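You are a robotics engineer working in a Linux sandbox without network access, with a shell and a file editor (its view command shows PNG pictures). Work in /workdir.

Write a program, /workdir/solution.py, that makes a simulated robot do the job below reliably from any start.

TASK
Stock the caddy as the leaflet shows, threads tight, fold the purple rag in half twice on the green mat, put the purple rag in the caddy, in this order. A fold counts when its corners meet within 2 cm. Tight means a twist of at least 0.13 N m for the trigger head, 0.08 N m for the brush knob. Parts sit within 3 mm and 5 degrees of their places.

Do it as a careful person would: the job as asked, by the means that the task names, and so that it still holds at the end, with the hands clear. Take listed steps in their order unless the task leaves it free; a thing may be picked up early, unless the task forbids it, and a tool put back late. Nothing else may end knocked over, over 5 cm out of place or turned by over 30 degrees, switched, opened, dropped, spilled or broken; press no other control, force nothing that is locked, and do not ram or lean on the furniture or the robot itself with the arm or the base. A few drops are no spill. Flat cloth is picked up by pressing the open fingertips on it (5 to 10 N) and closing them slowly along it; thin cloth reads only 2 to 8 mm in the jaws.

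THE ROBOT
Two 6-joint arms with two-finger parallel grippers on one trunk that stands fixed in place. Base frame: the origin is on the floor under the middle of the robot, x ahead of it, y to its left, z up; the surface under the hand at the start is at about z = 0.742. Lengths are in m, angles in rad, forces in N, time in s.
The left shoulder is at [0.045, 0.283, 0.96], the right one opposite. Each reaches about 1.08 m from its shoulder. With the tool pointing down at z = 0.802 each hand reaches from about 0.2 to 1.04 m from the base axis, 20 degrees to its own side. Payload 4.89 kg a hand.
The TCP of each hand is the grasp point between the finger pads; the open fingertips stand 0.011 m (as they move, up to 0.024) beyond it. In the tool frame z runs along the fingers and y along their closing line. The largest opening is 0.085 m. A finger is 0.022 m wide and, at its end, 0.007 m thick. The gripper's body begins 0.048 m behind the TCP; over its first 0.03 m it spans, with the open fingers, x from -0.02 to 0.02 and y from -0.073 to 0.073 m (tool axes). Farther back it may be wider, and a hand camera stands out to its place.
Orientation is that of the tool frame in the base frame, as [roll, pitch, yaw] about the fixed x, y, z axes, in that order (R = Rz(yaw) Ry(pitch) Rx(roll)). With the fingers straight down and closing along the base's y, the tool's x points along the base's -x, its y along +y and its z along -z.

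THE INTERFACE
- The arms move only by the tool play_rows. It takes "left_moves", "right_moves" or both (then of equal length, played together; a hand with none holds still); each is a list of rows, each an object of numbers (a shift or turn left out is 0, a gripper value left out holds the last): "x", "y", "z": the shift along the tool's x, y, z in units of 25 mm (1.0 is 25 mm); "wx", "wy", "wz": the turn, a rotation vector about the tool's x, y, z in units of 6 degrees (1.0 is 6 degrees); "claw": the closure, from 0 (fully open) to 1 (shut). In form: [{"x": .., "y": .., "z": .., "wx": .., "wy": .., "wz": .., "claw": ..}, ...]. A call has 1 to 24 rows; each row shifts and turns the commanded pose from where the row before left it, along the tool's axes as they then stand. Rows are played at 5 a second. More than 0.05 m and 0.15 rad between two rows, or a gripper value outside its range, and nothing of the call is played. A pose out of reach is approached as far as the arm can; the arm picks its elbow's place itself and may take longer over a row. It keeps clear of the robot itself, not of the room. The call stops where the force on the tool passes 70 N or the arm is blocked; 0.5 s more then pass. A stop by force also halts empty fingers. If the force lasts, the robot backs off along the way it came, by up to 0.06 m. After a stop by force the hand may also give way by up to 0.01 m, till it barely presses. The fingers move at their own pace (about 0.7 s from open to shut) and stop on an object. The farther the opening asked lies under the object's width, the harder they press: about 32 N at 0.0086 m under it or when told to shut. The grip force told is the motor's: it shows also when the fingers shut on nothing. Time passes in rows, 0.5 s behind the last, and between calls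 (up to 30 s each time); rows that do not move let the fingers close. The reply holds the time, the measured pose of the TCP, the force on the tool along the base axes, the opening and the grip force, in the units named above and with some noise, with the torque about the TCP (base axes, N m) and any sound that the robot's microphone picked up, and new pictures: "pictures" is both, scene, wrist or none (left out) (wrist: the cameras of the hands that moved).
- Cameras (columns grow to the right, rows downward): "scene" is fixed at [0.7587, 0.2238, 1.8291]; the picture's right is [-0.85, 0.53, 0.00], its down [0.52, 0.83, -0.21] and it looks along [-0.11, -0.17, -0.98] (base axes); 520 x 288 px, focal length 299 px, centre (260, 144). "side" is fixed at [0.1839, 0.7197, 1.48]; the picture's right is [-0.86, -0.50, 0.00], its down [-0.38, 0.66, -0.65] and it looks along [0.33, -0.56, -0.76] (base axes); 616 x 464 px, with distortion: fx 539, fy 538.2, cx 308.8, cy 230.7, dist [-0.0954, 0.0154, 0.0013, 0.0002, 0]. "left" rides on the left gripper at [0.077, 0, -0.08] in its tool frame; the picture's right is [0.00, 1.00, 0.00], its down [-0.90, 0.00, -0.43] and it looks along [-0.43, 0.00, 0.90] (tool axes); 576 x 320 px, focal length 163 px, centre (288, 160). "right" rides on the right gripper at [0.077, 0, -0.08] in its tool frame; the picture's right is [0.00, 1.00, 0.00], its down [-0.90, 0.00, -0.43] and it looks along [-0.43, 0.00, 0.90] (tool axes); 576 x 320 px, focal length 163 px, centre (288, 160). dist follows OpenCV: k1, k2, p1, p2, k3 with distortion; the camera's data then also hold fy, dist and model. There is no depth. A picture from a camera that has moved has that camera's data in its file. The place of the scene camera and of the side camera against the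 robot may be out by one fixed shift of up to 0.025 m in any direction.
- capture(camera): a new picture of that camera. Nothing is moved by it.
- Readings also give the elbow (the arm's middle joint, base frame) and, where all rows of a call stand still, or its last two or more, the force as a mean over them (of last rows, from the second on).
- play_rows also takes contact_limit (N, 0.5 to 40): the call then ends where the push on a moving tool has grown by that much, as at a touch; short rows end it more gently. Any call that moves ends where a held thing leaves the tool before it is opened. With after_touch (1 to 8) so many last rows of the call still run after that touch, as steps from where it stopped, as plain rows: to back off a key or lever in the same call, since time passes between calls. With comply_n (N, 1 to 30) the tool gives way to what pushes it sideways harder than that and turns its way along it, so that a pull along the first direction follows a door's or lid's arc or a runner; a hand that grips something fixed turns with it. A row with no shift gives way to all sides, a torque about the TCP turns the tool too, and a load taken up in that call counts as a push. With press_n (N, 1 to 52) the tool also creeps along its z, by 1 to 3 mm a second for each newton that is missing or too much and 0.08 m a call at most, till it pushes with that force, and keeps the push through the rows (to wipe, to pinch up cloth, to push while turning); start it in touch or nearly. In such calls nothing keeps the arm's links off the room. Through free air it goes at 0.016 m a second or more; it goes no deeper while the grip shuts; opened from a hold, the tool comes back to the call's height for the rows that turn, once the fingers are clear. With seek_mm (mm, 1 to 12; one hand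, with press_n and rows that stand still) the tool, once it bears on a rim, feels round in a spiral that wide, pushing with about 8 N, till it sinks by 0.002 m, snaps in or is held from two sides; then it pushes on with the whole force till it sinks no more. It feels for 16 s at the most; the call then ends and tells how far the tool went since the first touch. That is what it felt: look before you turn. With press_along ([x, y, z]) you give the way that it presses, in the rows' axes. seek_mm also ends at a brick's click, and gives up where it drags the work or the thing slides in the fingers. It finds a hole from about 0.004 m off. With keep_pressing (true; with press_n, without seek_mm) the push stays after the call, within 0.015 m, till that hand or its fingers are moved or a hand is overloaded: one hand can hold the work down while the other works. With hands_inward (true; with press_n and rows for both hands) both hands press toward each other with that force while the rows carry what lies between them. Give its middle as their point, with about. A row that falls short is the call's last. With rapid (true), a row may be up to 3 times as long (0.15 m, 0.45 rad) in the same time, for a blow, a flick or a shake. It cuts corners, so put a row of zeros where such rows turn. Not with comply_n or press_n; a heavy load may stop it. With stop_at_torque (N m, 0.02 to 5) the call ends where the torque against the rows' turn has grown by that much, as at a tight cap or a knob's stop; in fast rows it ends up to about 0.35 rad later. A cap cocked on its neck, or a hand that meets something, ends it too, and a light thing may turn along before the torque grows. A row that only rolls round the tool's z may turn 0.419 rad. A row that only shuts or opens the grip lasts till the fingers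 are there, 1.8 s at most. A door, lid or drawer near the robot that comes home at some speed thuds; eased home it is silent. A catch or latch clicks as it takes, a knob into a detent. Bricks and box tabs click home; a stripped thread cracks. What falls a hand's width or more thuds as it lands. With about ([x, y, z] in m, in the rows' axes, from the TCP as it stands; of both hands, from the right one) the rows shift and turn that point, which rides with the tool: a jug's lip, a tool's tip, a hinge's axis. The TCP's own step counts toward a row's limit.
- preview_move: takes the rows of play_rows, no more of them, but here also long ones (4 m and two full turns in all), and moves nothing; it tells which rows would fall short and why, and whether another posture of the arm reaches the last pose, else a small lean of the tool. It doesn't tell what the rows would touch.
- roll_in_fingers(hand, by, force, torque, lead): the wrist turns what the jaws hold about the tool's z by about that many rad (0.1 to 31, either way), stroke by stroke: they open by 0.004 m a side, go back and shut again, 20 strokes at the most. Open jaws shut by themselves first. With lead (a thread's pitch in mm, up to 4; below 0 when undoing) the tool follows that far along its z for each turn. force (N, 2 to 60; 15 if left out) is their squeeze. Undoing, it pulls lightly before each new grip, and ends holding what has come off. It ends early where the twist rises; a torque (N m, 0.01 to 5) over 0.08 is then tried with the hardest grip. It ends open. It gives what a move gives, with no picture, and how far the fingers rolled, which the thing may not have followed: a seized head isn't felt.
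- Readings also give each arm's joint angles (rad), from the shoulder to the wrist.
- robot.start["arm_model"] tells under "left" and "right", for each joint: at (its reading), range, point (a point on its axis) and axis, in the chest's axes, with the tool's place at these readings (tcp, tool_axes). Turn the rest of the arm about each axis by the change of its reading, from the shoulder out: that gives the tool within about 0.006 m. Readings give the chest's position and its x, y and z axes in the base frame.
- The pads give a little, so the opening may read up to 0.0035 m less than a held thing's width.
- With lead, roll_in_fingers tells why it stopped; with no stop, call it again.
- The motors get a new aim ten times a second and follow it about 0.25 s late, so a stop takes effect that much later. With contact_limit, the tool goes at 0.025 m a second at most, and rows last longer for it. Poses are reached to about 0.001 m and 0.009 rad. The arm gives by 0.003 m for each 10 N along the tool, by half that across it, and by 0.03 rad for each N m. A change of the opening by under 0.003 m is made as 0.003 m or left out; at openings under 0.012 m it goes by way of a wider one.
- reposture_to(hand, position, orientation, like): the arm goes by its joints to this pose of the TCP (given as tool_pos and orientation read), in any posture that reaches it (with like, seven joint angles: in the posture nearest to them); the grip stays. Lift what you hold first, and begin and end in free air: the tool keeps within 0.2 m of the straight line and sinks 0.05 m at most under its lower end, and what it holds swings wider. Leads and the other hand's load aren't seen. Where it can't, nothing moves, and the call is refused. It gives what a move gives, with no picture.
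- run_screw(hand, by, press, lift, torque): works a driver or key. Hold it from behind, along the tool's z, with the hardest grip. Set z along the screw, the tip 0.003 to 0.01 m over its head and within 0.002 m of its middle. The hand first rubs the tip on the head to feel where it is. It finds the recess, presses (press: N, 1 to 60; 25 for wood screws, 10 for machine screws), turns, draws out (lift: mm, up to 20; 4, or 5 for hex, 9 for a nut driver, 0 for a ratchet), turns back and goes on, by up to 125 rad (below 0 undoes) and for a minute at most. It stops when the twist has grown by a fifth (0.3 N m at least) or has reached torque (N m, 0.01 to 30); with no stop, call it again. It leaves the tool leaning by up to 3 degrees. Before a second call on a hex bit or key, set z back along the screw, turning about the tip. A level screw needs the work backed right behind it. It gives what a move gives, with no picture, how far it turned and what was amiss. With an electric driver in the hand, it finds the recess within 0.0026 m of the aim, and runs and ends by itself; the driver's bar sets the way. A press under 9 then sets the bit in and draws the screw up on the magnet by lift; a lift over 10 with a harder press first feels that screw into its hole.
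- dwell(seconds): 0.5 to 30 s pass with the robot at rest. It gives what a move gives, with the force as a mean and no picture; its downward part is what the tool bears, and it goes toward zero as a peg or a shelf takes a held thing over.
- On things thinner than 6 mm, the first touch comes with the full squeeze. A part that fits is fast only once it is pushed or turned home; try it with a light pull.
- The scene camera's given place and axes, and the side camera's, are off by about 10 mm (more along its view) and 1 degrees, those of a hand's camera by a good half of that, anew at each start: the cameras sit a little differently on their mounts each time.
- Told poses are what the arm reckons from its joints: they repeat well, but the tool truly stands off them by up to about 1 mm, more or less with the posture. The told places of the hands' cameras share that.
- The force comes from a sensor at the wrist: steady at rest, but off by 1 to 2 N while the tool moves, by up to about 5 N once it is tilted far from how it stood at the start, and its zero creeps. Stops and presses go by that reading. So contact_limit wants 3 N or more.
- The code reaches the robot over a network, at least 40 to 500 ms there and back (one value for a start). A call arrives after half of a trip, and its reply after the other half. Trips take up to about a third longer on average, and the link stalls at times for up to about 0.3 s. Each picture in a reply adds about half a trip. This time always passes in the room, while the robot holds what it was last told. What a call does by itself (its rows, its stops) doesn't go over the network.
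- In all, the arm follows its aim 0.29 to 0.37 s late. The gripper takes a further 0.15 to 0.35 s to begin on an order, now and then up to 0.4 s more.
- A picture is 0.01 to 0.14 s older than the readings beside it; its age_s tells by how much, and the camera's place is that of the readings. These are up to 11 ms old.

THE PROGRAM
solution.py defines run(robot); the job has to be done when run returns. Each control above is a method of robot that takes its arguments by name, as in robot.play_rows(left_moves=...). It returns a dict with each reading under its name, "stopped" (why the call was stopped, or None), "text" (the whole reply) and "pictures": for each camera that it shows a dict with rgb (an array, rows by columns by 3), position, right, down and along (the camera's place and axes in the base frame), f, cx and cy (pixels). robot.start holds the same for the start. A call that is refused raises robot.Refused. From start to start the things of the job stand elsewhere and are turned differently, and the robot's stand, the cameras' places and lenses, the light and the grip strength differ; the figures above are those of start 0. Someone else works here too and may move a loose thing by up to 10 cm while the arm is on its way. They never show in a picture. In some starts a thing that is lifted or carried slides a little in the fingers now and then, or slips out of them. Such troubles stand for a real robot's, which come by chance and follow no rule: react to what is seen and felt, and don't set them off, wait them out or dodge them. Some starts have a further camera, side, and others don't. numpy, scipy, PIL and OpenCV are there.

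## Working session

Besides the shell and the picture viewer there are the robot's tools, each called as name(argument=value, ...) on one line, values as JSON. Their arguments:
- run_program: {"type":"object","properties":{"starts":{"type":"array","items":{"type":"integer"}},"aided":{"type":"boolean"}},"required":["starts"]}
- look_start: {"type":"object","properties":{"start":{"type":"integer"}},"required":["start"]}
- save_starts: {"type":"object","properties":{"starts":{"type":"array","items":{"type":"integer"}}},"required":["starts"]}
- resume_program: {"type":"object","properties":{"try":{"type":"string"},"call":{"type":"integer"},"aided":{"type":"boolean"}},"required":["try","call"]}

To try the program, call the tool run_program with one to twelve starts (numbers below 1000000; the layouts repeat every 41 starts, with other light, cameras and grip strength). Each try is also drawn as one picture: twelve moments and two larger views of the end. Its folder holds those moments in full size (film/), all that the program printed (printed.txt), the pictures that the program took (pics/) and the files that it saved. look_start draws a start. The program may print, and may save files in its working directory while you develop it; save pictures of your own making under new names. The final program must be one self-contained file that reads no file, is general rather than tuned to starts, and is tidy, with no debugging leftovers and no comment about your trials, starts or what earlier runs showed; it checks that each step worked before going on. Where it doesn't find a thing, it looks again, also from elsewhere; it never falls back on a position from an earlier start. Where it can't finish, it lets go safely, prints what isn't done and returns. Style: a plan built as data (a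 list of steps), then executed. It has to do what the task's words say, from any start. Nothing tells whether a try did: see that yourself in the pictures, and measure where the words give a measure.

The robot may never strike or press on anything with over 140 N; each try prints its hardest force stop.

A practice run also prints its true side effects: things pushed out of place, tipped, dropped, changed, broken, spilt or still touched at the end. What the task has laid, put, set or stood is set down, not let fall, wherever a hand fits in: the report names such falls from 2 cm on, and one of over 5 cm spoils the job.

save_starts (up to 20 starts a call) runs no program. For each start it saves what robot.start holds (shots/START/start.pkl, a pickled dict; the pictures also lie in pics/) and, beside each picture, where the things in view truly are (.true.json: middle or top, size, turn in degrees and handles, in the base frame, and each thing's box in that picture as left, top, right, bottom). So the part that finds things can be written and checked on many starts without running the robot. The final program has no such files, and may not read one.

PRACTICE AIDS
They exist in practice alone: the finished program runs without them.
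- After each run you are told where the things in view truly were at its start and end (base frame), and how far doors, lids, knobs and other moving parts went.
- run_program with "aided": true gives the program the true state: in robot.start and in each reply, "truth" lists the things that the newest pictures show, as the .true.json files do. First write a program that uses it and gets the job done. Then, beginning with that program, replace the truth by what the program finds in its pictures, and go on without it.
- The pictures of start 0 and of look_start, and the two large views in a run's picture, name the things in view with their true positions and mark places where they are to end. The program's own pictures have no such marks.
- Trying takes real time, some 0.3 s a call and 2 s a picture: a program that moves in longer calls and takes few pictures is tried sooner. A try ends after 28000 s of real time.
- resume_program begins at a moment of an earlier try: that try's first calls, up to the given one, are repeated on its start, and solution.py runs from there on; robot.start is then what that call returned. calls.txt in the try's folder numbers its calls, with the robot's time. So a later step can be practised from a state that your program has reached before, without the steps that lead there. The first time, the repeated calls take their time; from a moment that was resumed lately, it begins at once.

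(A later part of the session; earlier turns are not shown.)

```bash
cd /workdir; cat src/42_kinds.py src/45_find.py
```

```text
# ---------------------------------------------------------------- kinds of things

def likeness_table():
    """How far a pixel of one colour (column) speaks for a surface of another (row)."""
    table = np.eye(len(COLOURS))
    for surface, pixel, worth in (("grey", "grey", 0.5), ("green", "mat", 0.3), ("amber", "wood", 0.4), ("wood", "amber", 0.5),
                                  ("orange", "amber", 0.4), ("grey", "amber", 0.4), ("grey", "beige", 0.2)):
        table[COLOURS.index(surface), COLOURS.index(pixel)] = worth
    return table


LIKENESS = likeness_table()


def end_for_end(shape):
    return Pose(UP * shape.height, turn([math.pi, 0, 0]))


def half_turn(shape):
    return Pose(2 * shape.middle * [1, 1, 0], yawed(math.pi))


@dataclass
class Hold:
    """Where the pads may close on a thing, in mm: the height on its axis and its width there.

    The fingertips pass the axis by beyond, and leave a gap on each side on the way in.
    Facings are turns about the axis, in degrees; at 0 the jaws close along the thing's y.
    """
    height: float
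    width: float
    beyond: float
    gap: float = 10
    facings: tuple = (0,)


@dataclass(eq=False)
class Grip:
    """A pose of the tool in a thing's frame, with the thing's width there and the opening for the way in."""
    pose: Pose
    width: float
    opening: float
    rank: int


@dataclass(eq=False)
class Kind:
    """A thing of the job: its shape, the colours that give it away, and how it may be held.

    Symmetry counts the turns about its axis that leave it alike (0: round). Twins are poses that are
    easily taken for its own. A flat thing always lies as it should. Holds are listed best first.
    """
    name: str
    shape: Shape
    telling: tuple
    symmetry: int = 0
    holds: tuple = ()
    twins: tuple = ()
    flat: bool = False
    ends_alike: bool = False

    def __post_init__(self):
        shape, random = self.shape, np.random.default_rng(0)
        bare = shape.depth(shape.skin + 0.5 * MM * shape.skin_normals) > 0
        each = 60 // len(shape.solids)
        self.probes = np.concatenate([random.permutation(np.flatnonzero(bare & (shape.skin_owner == i)))[:each]
                                      for i in range(len(shape.solids))])
        looks = np.array([colour_table(*solid.colours) for solid in shape.solids])[shape.skin_owner[self.probes]]
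        self.looks = np.clip(looks @ LIKENESS, 0, 1)

    def grips(self):
        """All the grips that its holds allow, with the fingers slanting to its axis by steps of 15 degrees."""
        grips = []
        for rank, hold in enumerate(self.holds):
            width, opening = hold.width * MM, min(FULL_OPENING, (hold.width + 2 * hold.gap) * MM)
            for facing, slant in itertools.product(np.radians(hold.facings), np.radians(np.arange(-150, 151, 15))):
                R = yawed(facing) @ turn([0, slant, 0]) @ fingers_down()
                pose = Pose(UP * hold.height * MM + R[:, 2] * (hold.beyond * MM - finger_reach(width)), R)
                points = np.vstack([pose.local(self.shape.surface) + UP * back for back in (0, 0.015, 0.03)])
                if gripper_shape(opening).depth(points).min() > MM:
                    grips.append(Grip(pose, width, opening, rank))
        return grips

    def alike(self, steps=24):
        """The turns about its axis that change nothing."""
        count = self.symmetry or steps
        return [Pose(R=yawed(2 * math.pi * i / count)) for i in range(count)]

    def gap(self, a, b):
        """About how far its parts lie apart between two poses."""
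        ends = np.array([[0, 0, 0], [0, 0, self.shape.height]])
        spin = abs(wrap((a.inverse() @ b).yaw, 2 * math.pi / self.symmetry)) if self.symmetry else 0
        return max(np.linalg.norm(a(ends) - b(ends), axis=1).max(), spin * self.shape.radius / 2)


green_mat = Kind("green mat", MAT, ("mat",), 2, flat=True)
caddy = Kind("caddy", CADDY, ("blue",), 1, twins=(half_turn(CADDY),), flat=True)
rack = Kind("rack", RACK, ("wood",), 1, twins=(half_turn(RACK),), flat=True)
bottle = Kind("bottle", BOTTLE, ("green",), 4, (Hold(78, 49.4, 12), Hold(40, 49.4, 12)))
tube = Kind("dip tube", TUBE, ("white",), 0, (Hold(124.5, 24.8, 3),), (end_for_end(TUBE),))
trigger = Kind("trigger head", TRIGGER, ("green", "white"), 1,
               (Hold(55, 18, 8, facings=(0, 180)), Hold(16, 33.8, 6, 4, range(0, 360, 10))))
brush = Kind("brush", BRUSH, ("wood",), 2, (Hold(29, 69, 4, 8), Hold(24, 35.2, 6, facings=(90,))), (end_for_end(BRUSH),))
knob = Kind("brush knob", KNOB, ("red",), 0, (Hold(17, 27.7, 7, 8), Hold(12.6, 27.7, 5, 8)), ends_alike=True)
handle = Kind("roller handle", HANDLE, ("orange",), 0, (Hold(136, 23.6, 11), Hold(108, 23.6, 11), Hold(20, 20.8, 10)), (end_for_end(HANDLE),))
roll = Kind("lint roll", ROLL, ("white", "amber", "wood"), 0, (Hold(62, 39.1, 12), Hold(38, 39.1, 10)), ends_alike=True)
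cover = Kind("roll cover", COVER, ("amber",), 0, (Hold(62, 46.1, 12), Hold(38, 46.1, 10)), ends_alike=True)
PARTS = (bottle, handle, cover, brush, knob, roll, tube, trigger)

# ---------------------------------------------------------------- finding things

BENCH = np.array([[-0.26, -0.56], [0.40, 0.62]])


def locate_flat(views, kind, yaws):
    """A first guess of a large flat thing's pose: the place and turn that cover most of its colour."""
    cell, shape = 0.005, kind.shape
    grid = plan_grid(np.arange(-0.2, 1.6, cell), np.arange(-0.9, 0.9, cell), TABLE + shape.solids[0].vertices[:, 2].mean())
    worth = np.where(colour_table(*kind.telling), 1.0, -0.6 * colour_table("mat", "grey", "white", "beige"))
    evidence = sum(worth[view.labels_at(grid)] for view in views).astype(np.float32)
    steps = np.arange(-int(shape.radius / cell), int(shape.radius / cell) + 1) * cell
    middle = np.r_[shape.middle[:2], shape.vertices[:, 2].min() + MM]
    found = []
    for yaw in np.radians(yaws):
        footprint = shape.depth(plan_grid(steps, steps, 0.0) @ yawed(yaw) + middle) < 0
        covered = cv2.filter2D(evidence, -1, footprint.astype(np.float32))
        best = np.unravel_index(covered.argmax(), covered.shape)
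        found.append((covered[best], Pose(grid[best] - yawed(yaw) @ middle, yawed(yaw)).at_height(TABLE)))
    return max(found, key=lambda item: item[0])[1]


def within_bench(mat, points):
    local = mat.local(points)
    return ((local[..., :2] > BENCH[0]) & (local[..., :2] < BENCH[1])).all(-1)


def seeds(views, kind, colour, allowed, count=6):
    """Points where patches of this colour meet, seen from several places."""
    number, found = COLOURS.index(colour), []
    heights = TABLE + np.arange(0.002, 0.2, 0.003)
    for view in views:
        mask = (view.labels == number).astype(np.uint8)
        _, patches, stats, _ = cv2.connectedComponentsWithStats(mask, connectivity=4)
        spread = stats[1:, cv2.CC_STAT_AREA] ** 0.5 * (view.pose.p[2] - TABLE) / view.focal
        likely = 1 + np.flatnonzero((spread > kind.shape.radius / 12) & (spread < kind.shape.radius * 5))
        if not len(likely):
            continue
        middles = ndimage.maximum_position(cv2.distanceTransform(mask, cv2.DIST_L2, 3), patches, likely)
        lines = view.on_plane(np.array(middles)[:, None, ::-1], heights)
        labels = np.array([other.labels_at(lines) for other in views])
        weights = np.array([np.linalg.norm(lines - other.pose.p, axis=-1).clip(0.3) / 0.3 for other in views]) ** -4
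        hits, seen = labels == number, labels != UNSEEN
        votes = np.where(allowed(lines) & (hits.sum(0) > 1), (hits * weights).sum(0) / ((seen * weights).sum(0) + 0.3), 0)
        votes = ndimage.gaussian_filter1d(votes, 1.5, axis=1) - 0.5 * (heights - TABLE)
        found += [(row.max(), line[row.argmax()]) for row, line in zip(votes, lines) if row.max() > 0.2]
    chosen = []
    for _, point in sorted(found, key=lambda item: -item[0]):
        if all(norm(point - other) > 0.6 * kind.shape.radius for other in chosen):
            chosen.append(point)
    return chosen[:count]


class Clues:
    """The views nearest to a point, and their pixels of a thing's telling colours round it."""

    def __init__(self, views, kind, point, reach):
        showing = [view for view in views if view.labels_at(point) != UNSEEN]
        self.kind, self.views, self.marks = kind, sorted(showing, key=lambda view: norm(view.pose.p - point))[:5], []
        for view in self.views:
            scale, marks = view.pose.local(point)[2] / view.focal, []
            for colour in kind.telling:
                pixels = np.argwhere(view.mask(colour))[:, ::-1]
                pixels = pixels[np.linalg.norm(pixels - view.project(point), axis=1) * scale < reach]
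                picks = np.linspace(0, len(pixels) - 1, min(16, len(pixels) // 3)).astype(int)
                marks.append((pixels[picks], kind.looks[:, COLOURS.index(colour)] == 1, scale))
            self.marks.append(marks)

    def merit(self, turns, places):
        """For many poses at once: how well the shape's colours fill its outline, end there, and account for the marks."""
        kind, shape = self.kind, self.kind.shape
        points = shape.skin[kind.probes] @ turns.transpose(0, 2, 1) + places[:, None]
        normals = shape.skin_normals[kind.probes] @ turns.transpose(0, 2, 1)
        probe = np.arange(len(kind.probes))
        inner = outer = met = inner_count = outer_count = mark_count = 0
        for view, marks in zip(self.views, self.marks):
            uv = view.project(points - 1.5 * MM * normals)
            within, beyond = view.labels_under(uv), view.labels_at(points + 4 * MM * normals)
            facing = (unit(view.pose.p - points) * normals).sum(-1)
            shown, grazing = (facing > -0.1) & (within != UNSEEN), (1 - abs(facing)) ** 2 * (beyond != UNSEEN)
            inner, inner_count = inner + (shown * kind.looks[probe, within]).sum(1), inner_count + shown.sum(1)
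            outer, outer_count = outer + (grazing * kind.looks[probe, beyond]).sum(1), outer_count + grazing.sum(1)
            for pixels, alike, scale in marks:
                near = uv[:, alike]
                gaps = ((near ** 2).sum(-1)[..., None] - 2 * near @ pixels.T).min(1) + (pixels ** 2).sum(1)
                met, mark_count = met + (1 / (1 + gaps * (4 * scale / shape.radius) ** 2)).sum(1), mark_count + len(pixels)
        rise = (turns[:, 2] @ shape.vertices.T).min(1) + places[:, 2] - TABLE
        afloat = np.clip((rise - 0.009) * 3, 0, 0.1) + np.maximum(-rise - 0.002, 0) * 30
        filled = inner / (inner_count + len(probe) / 4) - 0.4 * outer / (outer_count + 1)
        return 0.6 * filled + 0.4 * met / (mark_count + 4) - afloat


def guesses(views, kind, colour, seed, random):
    """The likeliest poses of a thing that has this colour at this point, each with its merit."""
    shape, draws = kind.shape, 6000
    clues = Clues(views, kind, seed, 1.6 * shape.radius)
    ups = unit(random.normal(size=(draws, 3)))
    ups[::2] = unit(np.vstack([np.eye(3), -np.eye(3), [UP] * 3])[random.integers(9, size=draws // 2)] + 0.01 * ups[::2])
    ahead = unit(np.cross(ups, random.normal(size=(draws, 3))))
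    turns = np.stack([ahead, np.cross(ups, ahead), ups], 1)
    anchors = shape.skin[random.choice(kind.probes[kind.looks[:, COLOURS.index(colour)] == 1], draws)]
    places = seed - np.einsum("nij,nj->ni", turns, 0.9 * anchors + 0.1 * shape.middle)
    rise = (turns[:, 2] @ shape.vertices.T).min(1) + places[:, 2] - TABLE
    keep = np.argsort(abs(rise - 0.004) + 0.02 * random.random(draws))[:1500]
    turns, places = turns[keep], places[keep] - UP * np.minimum(rise[keep], 0)[:, None]
    merit = clues.merit(turns, places)
    best = np.argsort(-merit)
    for number, scale in ((24, 0.3), (16, 0.2), (12, 0.15), (8, 0.1), (8, 0.07), (6, 0.05), (6, 0.03)):
        turns, places, tries = turns[best[:number]], places[best[:number]], 32
        steps = random.normal(size=(2, number, tries, 3)) * scale * random.random((2, number, tries, 1))
        steps[:, :, 0] = 0
        middles = np.repeat(places + turns @ shape.middle, tries, 0)
        turns = Rotation.from_rotvec(1.5 * steps[0].reshape(-1, 3)).as_matrix() @ np.repeat(turns, tries, 0)
        places = middles + 0.8 * shape.radius * steps[1].reshape(-1, 3) - turns @ shape.middle
        merit = clues.merit(turns, places)
        best = merit.reshape(number, tries).argmax(1) + tries * np.arange(number)
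        best = best[np.argsort(-merit[best])]
    return [(merit[i], Pose(places[i], turns[i])) for i in best]


def refine(views, kind, pose, others=(), reaches=(3, 2, 1.5, 1.5), play=ANY_WAY):
    """Fit a thing from this guess, and judge the fit by its edges and its colours."""
    sighting = Sighting(kind.shape, pose, ON_TABLE if kind.flat else play)
    fit(views, [sighting], reaches, others=others)
    clues = Clues(views, kind, sighting.middle, 1.2 * kind.shape.radius)
    colours = clues.merit(sighting.pose.R[None], sighting.pose.p[None])[0]
    sighting.views = views
    sighting.merit = (sighting.score + colours) / 2 * min(1.0, sighting.seen / 20)
    return sighting


def best_fit(views, kind, poses, others=()):
    """The best fit from these guesses, from poses near the best and like it, and from the thing standing there."""
    def merit(sighting):
        return sighting.merit

    random = np.random.default_rng(0)
    best = max((refine(views, kind, pose, others) for pose in poses), key=merit)
    best = max([best, *(refine(views, kind, best.pose @ twin, others, (5, 3, 2, 1.5, 1.5)) for twin in kind.twins)], key=merit)
    if kind.flat:
        return best
    for _ in range(8):
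        spin, shift = random.normal(size=(2, 3)) * [[0.12], [0.002]]
        best = max(best, refine(views, kind, best.pose.turned(turn(spin), best.middle).shifted(shift), others), key=merit)
    if kind.ends_alike and best.pose.axis[2] < 0:
        best.pose = best.pose @ end_for_end(kind.shape)
    upright = best.pose.turned(swing(best.pose.axis, UP), best.middle).at_height(TABLE)
    standing = refine(views, kind, upright, others, (4, 3, 2, 1.5), ON_TABLE)
    return standing if standing.merit > best.merit - (0.08 if kind.gap(standing.pose, best.pose) < 0.004 else 0.025) else best


def search(views, kind, mat, others=(), hints=()):
    """Look for a thing anywhere on the bench, in any pose; gives the places most like it, the best first."""
    def allowed(points):
        free = within_bench(mat, points)
        for other in others:
            near = free & (np.linalg.norm(points - other.middle, axis=-1) < other.shape.radius) & (other.shape is not CADDY)
            free[near] = other.shape.depth(other.pose.local(points[near])) > 0.003
        return free

    random = np.random.default_rng(len(views))
    ranked = [item for colour in kind.telling for seed in seeds(views, kind, colour, allowed)
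              for item in guesses(views, kind, colour, seed, random)]
    groups = [[pose] for pose in hints]
    for _, pose in sorted(ranked, key=lambda item: -item[0]):
        middle = pose(kind.shape.middle)
        group = next((group for group in groups if norm(group[0](kind.shape.middle) - middle) < kind.shape.radius), None)
        if group is None:
            groups.append([pose])
        elif len(group) < 5 and all(kind.gap(pose, other) > 0.005 for other in group):
            group.append(pose)
    return sorted((best_fit(views, kind, group, others) for group in groups[:3]), key=lambda sighting: -sighting.merit)


def raised_points(views, mat):
    """Points on whatever stands on the table: for each place, the height at which the pictures agree best."""
    cell, heights = 0.004, np.r_[0:0.06:0.004, 0.06:0.3:0.006]
    ground = mat(plan_grid(*[np.arange(low - 0.05, high + 0.08, cell) for low, high in BENCH.T], 0.0))
    logs = [np.log(view.image + 0.15) for view in views]

    def mean(image):
        return cv2.GaussianBlur(image, (0, 0), 1.5)

    agreement = []
    for height in heights:
        total, own, count = 0, 0, 0
        for view, image in zip(views, logs):
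            uv = view.project(ground + UP * height)
            seen = cv2.erode(view.sees(uv).astype(np.float32), np.ones((5, 5)))
            detail = sample(image, uv)
            detail -= mean(detail)
            detail *= (seen / np.sqrt(mean((detail ** 2).sum(-1)) + 0.02 ** 2))[..., None]
            total, own, count = total + detail, own + (detail ** 2).sum(-1), count + seen
        agreement.append(mean(((total ** 2).sum(-1) - own) / np.maximum(count * (count - 1), 8)))
    agreement = np.array(agreement)
    best, height = agreement.max(0), heights[agreement.argmax(0)]
    sure = (best > 0.4) & (best > agreement[:2].max(0) + 0.15) & (height > 0.01)
    sure &= abs(height - ndimage.median_filter(np.where(sure, height, 0), 5)) < 0.012
    return (ground + UP * height[..., None])[sure]


def leaflet_heights(points, plan):
    """The height over each place of the plan of the board that leans back beyond the mat (all in the mat's frame)."""
    points = points[(points[:, 0] > MAT.vertices[:, 0].max()) & (abs(points[:, 1]) < MAT.vertices[:, 1].max())]
    if len(points) < 60:
        return 0.0
    terms, random = np.c_[np.ones(len(points)), points[:, 1:]], np.random.default_rng(0)
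    planes = [np.linalg.lstsq(terms[picks], points[picks, 0], rcond=None)[0] for picks in random.integers(len(points), size=(200, 3))]
    on_it = max((abs(terms @ plane - points[:, 0]) < 0.005 for plane in planes if plane[2] > 0.2), key=np.sum, default=[])
    if np.sum(on_it) < 50:
        return 0.0
    foot, skew, lean = np.linalg.lstsq(terms[on_it], points[on_it, 0], rcond=None)[0]
    x, y = plan[..., 0], plan[..., 1]
    beside = (y < points[on_it, 1].min() - 0.04) | (y > points[on_it, 1].max() + 0.04)
    return np.where(beside, 0.0, np.clip((x - foot - skew * y) / lean, 0, 0.27))


def mostly(views, points, test):
    """Where most of the views that see these points pass a test, given as a picture for each view."""
    pixels = [view.project(points) for view in views]
    seen = np.array([view.sees(uv) for view, uv in zip(views, pixels)])
    passed = np.array([sample(test(view).astype(np.float32), uv) > 0.5 for view, uv in zip(views, pixels)])
    return (seen & passed).sum(0) > 0.6 * seen.sum(0)


def clutter(views, mat, things):
    """Points on all that stands on the table besides the known things."""
    cell, points = 0.008, raised_points(views, mat)
    for thing in things:
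        points = points[thing.shape.depth(thing.pose.local(points)) > 0.015]
    points = mat.local(points[(points[:, 2] < TABLE + 0.08) | (MAT.depth(mat.local(points) * [1, 1, 0]) > MM)])
    plan = plan_grid(*[np.arange(low - 0.06, high + 0.1, cell) for low, high in BENCH.T], 0.0)
    heights = np.zeros(plan.shape[:2])
    np.maximum.at(heights, tuple(np.rint((points - plan[0, 0])[:, :2] / cell).astype(int).T), points[:, 2])
    # Plain dark boxes show their height only here and there.
    dim = mostly(views, mat(plan), lambda view: view.light < TABLE_LIGHT / 2) & (MAT.depth(plan) > 0.01)
    patches, count = ndimage.label(ndimage.binary_opening(dim, np.ones((3, 3))))
    tops = np.r_[0, ndimage.maximum(ndimage.maximum_filter(heights, 3), patches, np.arange(count) + 1)]
    small = np.bincount(patches.ravel()) * cell ** 2 < 0.012
    rag = 0.01 * mostly(views, mat(plan), lambda view: view.mask("purple"))
    heights = np.maximum(np.maximum(heights, (tops * small)[patches]), np.maximum(rag, leaflet_heights(points, plan)))
    lowest = ndimage.minimum_filter(heights, 3)
    return mat(np.vstack([(plan + UP * (heights - down)[..., None])[heights - down > np.maximum(lowest - cell, 0)]
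                          for down in np.arange(0, 0.3, cell)]))
```

```bash
cd /workdir; cat src/50_bench.py src/55_planner.py src/60_stock.py src/90_main.py
```

```text
# ---------------------------------------------------------------- what is known of the bench

# Where the left and the right hand look from: x and y from the middle of the mat, and the camera's bearing.
SURVEY = (((-0.08, 0.14, 0), (-0.08, -0.42, 0)), ((0.14, 0.16, 100), (0.14, -0.42, -100)), ((0.17, 0.46, 155), (0.12, -0.12, -155)),
          ((0.02, 0.52, -120), (0.02, -0.1, 120)), ((-0.12, 0.45, -30), (-0.12, -0.15, 30)))
SURE, LIKELY = 0.55, 0.42
IN_SEAT = (0.003, 0.003, 0.003, 0.05, 0.05, 0.1)


class Bench:
    """The mat, the pose of each thing as last seen, the parts seated in the caddy, and the clutter round them."""

    def __init__(self, body):
        self.body, self.things, self.seated = body, {}, {}
        self.mat = self.clutter = None

    def others(self, kind=None):
        return [thing for other, thing in self.things.items() if other is not kind]

    def note(self, kind, sighting):
        self.things[kind] = sighting
        for part, place in self.seated.items():
            self.things[part] = Sighting(part.shape, self.things[caddy].pose @ place)

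    def tour(self, lift=0.0):
        """Pictures of the whole bench, by both hands, from all round."""
        views = []
        for stops in SURVEY:
            goals = {}
            for arm, (x, y, facing) in zip(self.body.arms, stops):
                pose = arm.kin.pulled_in(Pose(self.mat([x, y, 0.32 + lift]), fingers_down(math.radians(facing))), 0.015)
                goals[arm] = pose if arm.kin.reaches(pose) else arm.kin.upright(pose.p, arm.kin.solve(pose)[1] * 0.9)
            self.body.travel(goals)
            views += [arm.look() for arm in self.body.arms]
        return views

    def calibrate(self):
        """Find the mat and the caddy, and with them how the cameras sit on the hands; then find all else."""
        arms, pictures = self.body.arms, self.body.robot.start["pictures"]
        first = [View(pictures[arm.side], arm) for arm in arms] + [View(pictures["scene"])]
        self.mat = locate_flat(first, green_mat, range(-20, 21, 4))
        views = self.tour()
        mat = Sighting(MAT, self.mat)
        fit(views, [mat], (12, 8, 5), by_colour=True, arms=arms)
        box = self.recognise(views, caddy)
        fit(views, [mat, box], (6, 4), by_colour=True, arms=arms)
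        box = best_fit(views, caddy, [box.pose])
        fit(views, [mat, box], arms=arms)
        self.mat = mat.pose
        self.take_stock(views)
        if caddy not in self.things:
            raise Trouble("the caddy is not to be seen")
        fit(views, [mat, *(thing for thing in self.things.values() if thing.merit > SURE)], (2, 1.5, 1.5), arms=arms)

    def recognise(self, views, kind):
        """The best fit of a thing to these views, wherever it is."""
        hints = [self.things[kind].pose] if kind in self.things else []
        if kind.flat:
            return best_fit(views, kind, [*hints, locate_flat(views, kind, range(0, 180, 4))], self.others(kind))
        if kind is tube and rack in self.things:
            hints.append(self.things[rack].pose @ TUBE_HOLDER)
        found = search(views, kind, self.mat, self.others(kind), hints)
        return found[0] if found else Sighting(kind.shape, Pose())

    def take_stock(self, views):
        loose = [kind for kind in (caddy, rack, *PARTS) if kind not in self.seated]
        for kind in loose:
            found = self.recognise(views, kind)
            self.things.pop(kind, None) if found.merit < LIKELY and kind is not caddy else self.note(kind, found)
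        self.clutter = clutter(views, self.mat, self.others())

    def look_round(self, arm, point):
        """Three pictures from round a point, with the hand above everything."""
        self.body.park(self.body.other(arm))
        views, first = [], math.copysign(2.0, arm.roll)
        for roll in (first, 0.0, -first):
            over = arm.aloft(arm.kin.upright(point, roll))
            arm.travel(arm.kin.upright(over([0.02, 0, 0]), roll))
            views.append(arm.look().without_load())
        return views

    def examine(self, kind, arm=None):
        """Find a thing afresh from close by; if it isn't there, look over the whole bench for it."""
        for attempt in range(5):
            if kind in self.things:
                point = self.things[kind].middle
                views = self.look_round(arm or self.body.nearest(point), point)
                found = self.recognise(views, kind)
                if found.merit > SURE - 0.02 * attempt:
                    self.note(kind, found)
                    if norm(found.middle - point) < 0.06 and self.shows(views[-1], kind):
                        return found
                    continue
            if any(arm.load for arm in self.body.arms):
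                break
            self.take_stock(self.tour(-0.025 * (attempt % 3)))
        raise Trouble(f"the {kind.name} is not to be found")

    def shows(self, view, kind):
        """Whether this one picture bears out the pose of a thing."""
        known = self.things[kind]
        here = refine([view], kind, known.pose, self.others(kind), (2, 1.5), (0.002,) * 3 + (0.02,) * 3)
        return here.merit > LIKELY and kind.gap(here.pose, known.pose) < 0.005

    def is_seated(self, arm, kind, place):
        """Look at the caddy from close by, and tell whether this part sits at its place in it."""
        self.things.pop(kind, None)
        views = self.look_round(arm, self.things[caddy].pose(place.p))
        box = self.recognise(views, caddy)
        if box.merit > LIKELY:
            self.note(caddy, box)
        wanted = self.things[caddy].pose @ place
        found = refine(views, kind, wanted, self.others(kind), play=IN_SEAT)
        self.things[kind] = found
        return found.merit > LIKELY and kind.gap(found.pose, wanted) < 0.005


# ---------------------------------------------------------------- choosing grips

STEEPEST = math.radians(62)
RELEASE = 0.008


class Room:
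    """The obstacles round a hand, as points; each is drawn down to the table, since the hand comes from above."""

    def __init__(self, bench, kind=None):
        points = np.vstack([thing.pose(thing.shape.surface) for thing in bench.others(kind)])
        points = np.vstack([points - UP * down for down in np.arange(0, 0.2, 0.012)])
        points = points[points[:, 2] > TABLE]
        self.known = points[np.unique(np.rint(points / [0.003, 0.003, 0.008]), axis=0, return_index=True)[1]]
        self.clutter, self.mat = bench.clutter, bench.mat

    def gaps(self, pose, opening):
        """How far each piece of the hand stays from the known things, and from the clutter."""
        hand = gripper_shape(opening)
        low, high = hand.vertices.min(0) - 0.025, hand.vertices.max(0) + 0.025
        for points in (self.known, self.clutter):
            local = pose.local(points)
            local = local[((local > low) & (local < high)).all(1)]
            yield np.array([solid.gap(local) for solid in hand.solids])

    def cost(self, arm, pose, width, opening, rise):
        """How awkward this pose of the hand is, and the way up from it; infinite if it can't be had."""
        slant = math.pi - pose.tilt
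        if slant > STEEPEST or pose(gripper_shape(width).vertices)[:, 2].min() < TABLE + 1.5 * MM:
            return math.inf
        if not (arm.kin.reaches(pose) and arm.kin.reaches(pose.raised(rise))):
            return math.inf
        known, clutter = self.gaps(pose, opening)
        if known.min() < MM:
            return math.inf
        crowding = (1 / (1 + np.maximum(np.r_[known, clutter], 0) / 0.006) ** 2).sum() - 300 * np.minimum(clutter, 0).sum()
        return crowding + 1.5 * slant ** 2 + 0.02 * arm.kin.solve(pose)[1] ** 2

    def easiest(self, arm, poses, grip, opening, rise=0.05):
        """Of these poses of a thing, the one at which the grip costs least: (cost, pose)."""
        return min(((self.cost(arm, pose @ grip.pose, grip.width, opening, rise), pose) for pose in poses), key=lambda item: item[0])

    def free_spots(self, arms, count=3):
        """Places on the mat, within these arms' reach, that lie farthest from everything."""
        spots = self.mat(plan_grid(np.arange(-0.14, 0.15, 0.02), np.arange(-0.38, 0.39, 0.02), 0.0)).reshape(-1, 3)
        spots = np.array([spot for spot in spots if all(arm.kin.solve(Pose(spot + UP * 0.2, fingers_down()))[0] > 0.02 for arm in arms)])
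        free = cKDTree(np.vstack([self.known, self.clutter])[:, :2]).query(spots[:, :2])[0]
        chosen = []
        for spot in spots[np.argsort(-free)]:
            if all(norm(spot - other) > 0.06 for other in chosen):
                chosen.append(spot)
        return [Pose(spot).at_height(TABLE) for spot in chosen[:count]]


@dataclass
class Carry:
    """A way to move a thing: by which arm and grip, from which pose to which, and whether that is its seat."""
    cost: float
    arm: Arm
    grip: Grip
    start: Pose
    end: Pose
    home: bool


def levelled(kind, pose):
    """The same pose of a round thing, turned about its axis so that its y lies level."""
    if kind.symmetry or pose.tilt < 0.05:
        return pose
    y = unit(np.cross(UP, pose.axis))
    return Pose(pose.p, np.c_[np.cross(y, pose.axis), y, pose.axis])


def resting(kind, spot, R):
    """The thing with this orientation on a spot of the table, turned every way about the vertical."""
    shape = kind.shape
    pose = Pose(spot.p - R @ shape.middle, R).at_height(TABLE - (shape.vertices @ R[2]).min())
    return [pose.turned(yawed(yaw), spot.p) for yaw in np.radians(np.arange(0, 360, 20))]


def choose_carry(bench, seat):
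    """The best way to take a part to its seat or, failing that, to a place and pose from which it can get there."""
    kind, room = seat.kind, Room(bench, seat.kind)
    starts = [levelled(kind, bench.things[kind].pose) @ twist for twist in kind.alike()]
    picks = []
    for arm, grip in itertools.product(bench.body.arms, kind.grips):
        cost, start = room.easiest(arm, starts, grip, grip.opening)
        picks += [(cost + 0.3 * grip.rank, arm, grip, start)] if cost < math.inf else []
    picks.sort(key=lambda pick: pick[0])
    home = bench.things[caddy].pose @ seat.place

    def seated(arm, grip):
        if seat.thread and grip.pose.axis[2] > -0.999 or seat.thread and grip.rank:
            return []
        return [home @ twist for twist in seat.twists()]

    @functools.cache
    def spots(arm):
        return room.free_spots({arm, bench.body.nearest(home.p)})

    def standing(arm, grip):
        return [pose for spot in spots(arm) for pose in resting(kind, spot, np.eye(3))] if kind is not tube else []

    def lying(arm, grip):
        across = grip.pose.R[:, 1]
        ups = [sign * np.cross(UP, across) for sign in (-1, 1)]
        up = min(ups, key=lambda up: up @ grip.pose.axis)
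        poses = [pose for spot in spots(arm) for pose in resting(kind, spot, np.array([UP, np.cross(up, UP), up]))]
        return [pose for pose in poses if pose.axis @ unit(arm.kin.shoulder - pose.p) > 0.6]

    for ends in (seated, standing, lying):
        best = None
        for cost, arm, grip, start in picks:
            if best and cost > best.cost or cost > picks[0][0] + 3:
                break
            poses = ends(arm, grip)
            if poses:
                more, end = room.easiest(arm, poses, grip, grip.width + RELEASE, seat.entry + 0.02 if ends is seated else 0.05)
                if cost + more < (best.cost if best else math.inf):
                    best = Carry(cost + more, arm, grip, start, end, ends is seated)
        if best:
            return best
    raise Trouble(f"no hand can get at the {kind.name}")


# ---------------------------------------------------------------- stocking the caddy

IN_HAND = (0.006, 0.0003, 0.006, 0.005, 0.15, 0.02)


@dataclass
class Thread:
    """A right-handed thread: its pitch and length, and the twist at which it is surely tight."""
    pitch: float
    length: float
    twist: float


@dataclass
class Stock:
    """A step of the leaflet: a part, where its foot ends in the caddy, and how far above that it first meets anything."""
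    kind: Kind
    foot: tuple
    entry: float
    thread: Thread = None

    def __str__(self):
        return f"{'screw on' if self.thread else 'put in'} the {self.kind.name}"

    @property
    def place(self):
        return Pose(self.foot)

    def twists(self):
        """The turns about its axis with which the part may be set in."""
        return [Pose(R=yawed(yaw)) for yaw in np.radians(np.arange(0, 360, 15))] if self.thread else self.kind.alike()

    def do(self, bench):
        for _ in range(4):
            bench.examine(self.kind)
            carry = choose_carry(bench, self)
            trace("carry", carry)  #D
            take(bench, self.kind, carry)
            if carry.home:
                break
            set_down(bench, self.kind, carry.arm, carry.end)
        else:
            raise Trouble(f"the {self.kind.name} doesn't come within reach of its place")
        arm = carry.arm
        insert(bench, arm, self, bring_over(bench, arm, self, carry.end))
        if self.thread:
            tighten(bench, arm, self, carry.grip)
        place = Pose(self.foot, bench.things[caddy].pose.R.T @ yawed((arm.pose @ arm.load.pose).yaw) if self.kind.symmetry == 1 else
                     bench.things[caddy].pose.R.T @ carry.end.R)
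        let_go(arm)
        if not bench.is_seated(arm, self.kind, place):
            raise Trouble(f"the {self.kind.name} isn't at its place")
        bench.seated[self.kind] = place


def take(bench, kind, carry):
    """Come up to a part, see that it is still there, and grip it."""
    arm, grip = carry.arm, carry.grip
    bench.body.park(bench.body.other(arm))
    arm.set_opening(grip.opening)
    goal = carry.start @ grip.pose
    overlap = carry.start(kind.shape.vertices)[:, 2].max() - goal(gripper_shape(grip.opening).vertices)[:, 2].min()
    before = arm.kin.pulled_in(goal.shifted(goal.axis * (overlap + 0.012) / goal.axis[2]))
    arm.travel(before)
    if not bench.shows(arm.look(), kind):
        raise Trouble(f"the {kind.name} is no longer where it was")
    arrived = arm.move(goal, step=0.005, contact_limit=6)
    if arrived:
        arm.set_opening(0)
    trace("take", arrived, (goal.local(arm.pose.p) * 1000).round(1), arm.opening, grip.width)  #D
    if not arrived or abs(arm.opening - grip.width + 0.0015) > 0.004:
        arm.set_opening(grip.opening)
        arm.move(before, step=0.02)
        raise Trouble(f"the fingers didn't close well on the {kind.name}")
    held = grip.pose.inverse().shifted(-goal.local(arm.pose.p) * [1, 0, 1])
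    arm.load = Load(kind.name, arm.opening - 0.006, kind.shape, held)
    seen_in_hand(arm, arm.look(), "grip")  #D
    del bench.things[kind]


def seen_in_hand(arm, view, tag):
    """The pose in the tool frame at which the hand's camera shows its load."""
    held = Sighting(arm.load.shape, view.tool @ arm.load.pose, IN_HAND, view.tool.R)
    fit([view], [held], (5, 3, 2, 1.5, 1.5))
    trace("in hand " + tag, arm, held)  #D
    return view.tool.inverse() @ held.pose


def let_go(arm):
    """Open a little, and draw the fingers back along themselves."""
    arm.load = None
    arm.set_opening(arm.opening + RELEASE + 0.002)
    arm.move(arm.kin.pulled_in(arm.pose.shifted(-0.04 * arm.pose.axis)), step=0.02)


def set_down(bench, kind, arm, end):
    """Set the held part on the table at this pose."""
    arm.travel(end.raised(0.015) @ arm.load.pose.inverse())
    seen_in_hand(arm, arm.look(), "relay")  #D
    arm.move(end.raised(-0.006) @ arm.load.pose.inverse(), step=0.002, contact_limit=4)
    bench.things[kind] = Sighting(kind.shape, arm.pose @ arm.load.pose)
    trace("set down at", round((bench.things[kind].pose.p[2] - end.p[2]) * 1000, 1))  #D
    let_go(arm)


def bring_over(bench, arm, step, end):
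    """Bring the held part over its seat, and see that the caddy hasn't moved; gives the part's pose when home."""
    place = bench.things[caddy].pose.inverse() @ end
    for _ in range(3):
        end = bench.things[caddy].pose @ place
        arm.travel(end.raised(step.entry + 0.015) @ arm.load.pose.inverse())
        view = arm.look()
        seen_in_hand(arm, view, "over")
        if bench.shows(view.without_load(), caddy):
            return end
        bench.examine(caddy, arm)
    raise Trouble("the caddy doesn't stay where it was seen")


def insert(bench, arm, step, end):
    """Lower the held part into its seat; where it lands on a rim, feel on which side, and try again a little off it."""
    bottom = end.p[2] + (step.thread.length if step.thread else 0.0)
    random = np.random.default_rng(0)
    arm.move(end.raised(step.entry + 0.004) @ arm.load.pose.inverse(), step=0.01)
    arm.rest(3)
    free_force, free_moment = arm.force, np.array(arm.reading("moment"))

    def foot():
        return (arm.pose @ arm.load.pose).p

    for attempt in range(25):
        height = foot()[2] - bottom
        depths = np.r_[np.arange(0.0015, min(0.009, height), 0.0015), np.arange(0.012, height - 0.004, 0.004),
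                       np.arange(max(height - 0.003, 0.0015), height + 0.004, 0.0015)]
        arm.play(arm.rows([arm.pose.raised(-depth) for depth in np.unique(depths)]), contact_limit=4)
        trace("  peck", attempt, "left %.1f" % ((foot()[2] - bottom) * 1000), "at", (end.local(foot()) * 1000).round(1)[:2], arm.force - free_force)  #D
        if foot()[2] - bottom < 0.002:
            return
        arm.rest(6, press_n=6, press_along=(-arm.pose.R[2]).tolist())
        force, moment = arm.force - free_force, arm.reading("moment") - free_moment
        moment -= np.cross(foot() - arm.pose.p, force)
        rim = np.cross(UP, moment) / max(force[2], 1.0)
        trace("     press left %.1f" % ((foot()[2] - bottom) * 1000), force.round(1), "rim", (rim @ end.R * 1000).round(0)[:2], arm.opening)  #D
        if force[2] > 2:
            aside = -0.0012 * unit(rim) + 0.0003 * random.normal(size=3) * [1, 1, 0]
            arm.move(arm.pose.raised(0.0035), arm.pose.raised(0.0035).shifted(aside))
    raise Trouble(f"the {step.kind.name} doesn't go into its place")


def tighten(bench, arm, step, grip):
    """Screw the held part down, stroke by stroke, till the twist tells that it is tight."""
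    thread, room, begin = step.thread, Room(bench, step.kind), arm.pose
    centre, opening = (begin @ arm.load.pose).p, grip.width + RELEASE

    def turned(angle, sunk=0.0):
        return begin.turned(yawed(-angle), centre).raised(-sunk)

    def clear_arc(way):
        return next(angle - 0.1 for angle in np.arange(0.1, 7, 0.1)
                    if not arm.kin.reaches(turned(way * angle)) or min(map(min, room.gaps(turned(way * angle, thread.length), opening))) < 0.003)

    ahead, behind = clear_arc(1), clear_arc(-1)
    stroke = math.pi if step.kind.symmetry else min(ahead + behind, 4.0)
    trace("arc", ahead, behind)  #D
    angle, total = 0.0, 0.0
    while total < 2 * math.pi * (thread.length / thread.pitch + 2):
        angles = np.linspace(0, ahead - angle, 2 + int((ahead - angle) / 0.09))[1:]
        rows = arm.rows([arm.pose.turned(yawed(-part), centre) for part in angles])
        ran = arm.play(rows, press_n=4, stop_at_torque=thread.twist)
        total += ahead - angle
        trace("  stroke", ran, "total %.0f" % math.degrees(total), "z %.1f" % (((arm.pose @ arm.load.pose).p[2] - TABLE) * 1000), arm.force, arm.reading("moment"), arm.opening, "yaw %.0f" % math.degrees((bench.things[caddy].pose.inverse() @ arm.pose @ arm.load.pose).yaw), bench.body.readings["stopped"])  #D
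        if not ran:
            arm.rest(3)  #D
            trace("  rest", arm.reading("moment"))  #D
            return
        load, arm.load, angle = arm.load, None, ahead - stroke
        again = turned(angle, min(thread.length, thread.pitch * total / (2 * math.pi)))
        arm.set_opening(opening + 0.002)
        lift = 0.03 if step.kind.symmetry else 0.0
        arm.move(arm.pose.raised(lift), turned((ahead + angle) / 2).raised(lift), again.raised(lift), again)
        arm.set_opening(0)
        arm.load = load
        load.pose = Pose(R=yawed(stroke)) @ load.pose if step.kind.symmetry else load.pose
    raise Trouble(f"the {step.kind.name} doesn't get tight")


# ---------------------------------------------------------------- the job

PLAN = [
    Stock(bottle, (-0.066, 0.1012, 0.005), entry=0.0375),
    Stock(tube, (-0.066, 0.1012, 0.013), entry=0.12),
    Stock(trigger, (-0.066, 0.1012, 0.12), entry=0.021, thread=Thread(pitch=0.003, length=0.0065, twist=0.17)),
    Stock(brush, (0.0048, 0.1012, 0.005), entry=0.013),
    Stock(knob, (0.0048, 0.1012, 0.043), entry=0.008, thread=Thread(pitch=0.0015, length=0.004, twist=0.12)),
    Stock(handle, (0.07, 0.1012, 0.005), entry=0.043),
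    Stock(roll, (0.07, 0.1012, 0.085), entry=0.0705),
    Stock(cover, (0.07, 0.1012, 0.0865), entry=0.075),
]
ATTEMPTS = 4


def run(robot):
    bench = Bench(Body(robot))
    dev_begin(bench)  #D
    bench.calibrate()
    for step in PLAN:
        trace("=====", step)  #D
        for attempt in range(ATTEMPTS):
            try:
                step.do(bench)
                break
            except Trouble as trouble:
                print(f"{step}: {trouble}")
                trace("TROUBLE", trouble)  #D
                if any(arm.load for arm in bench.body.arms):
                    return
        else:
            return
    bench.body.park(*bench.body.arms)
```

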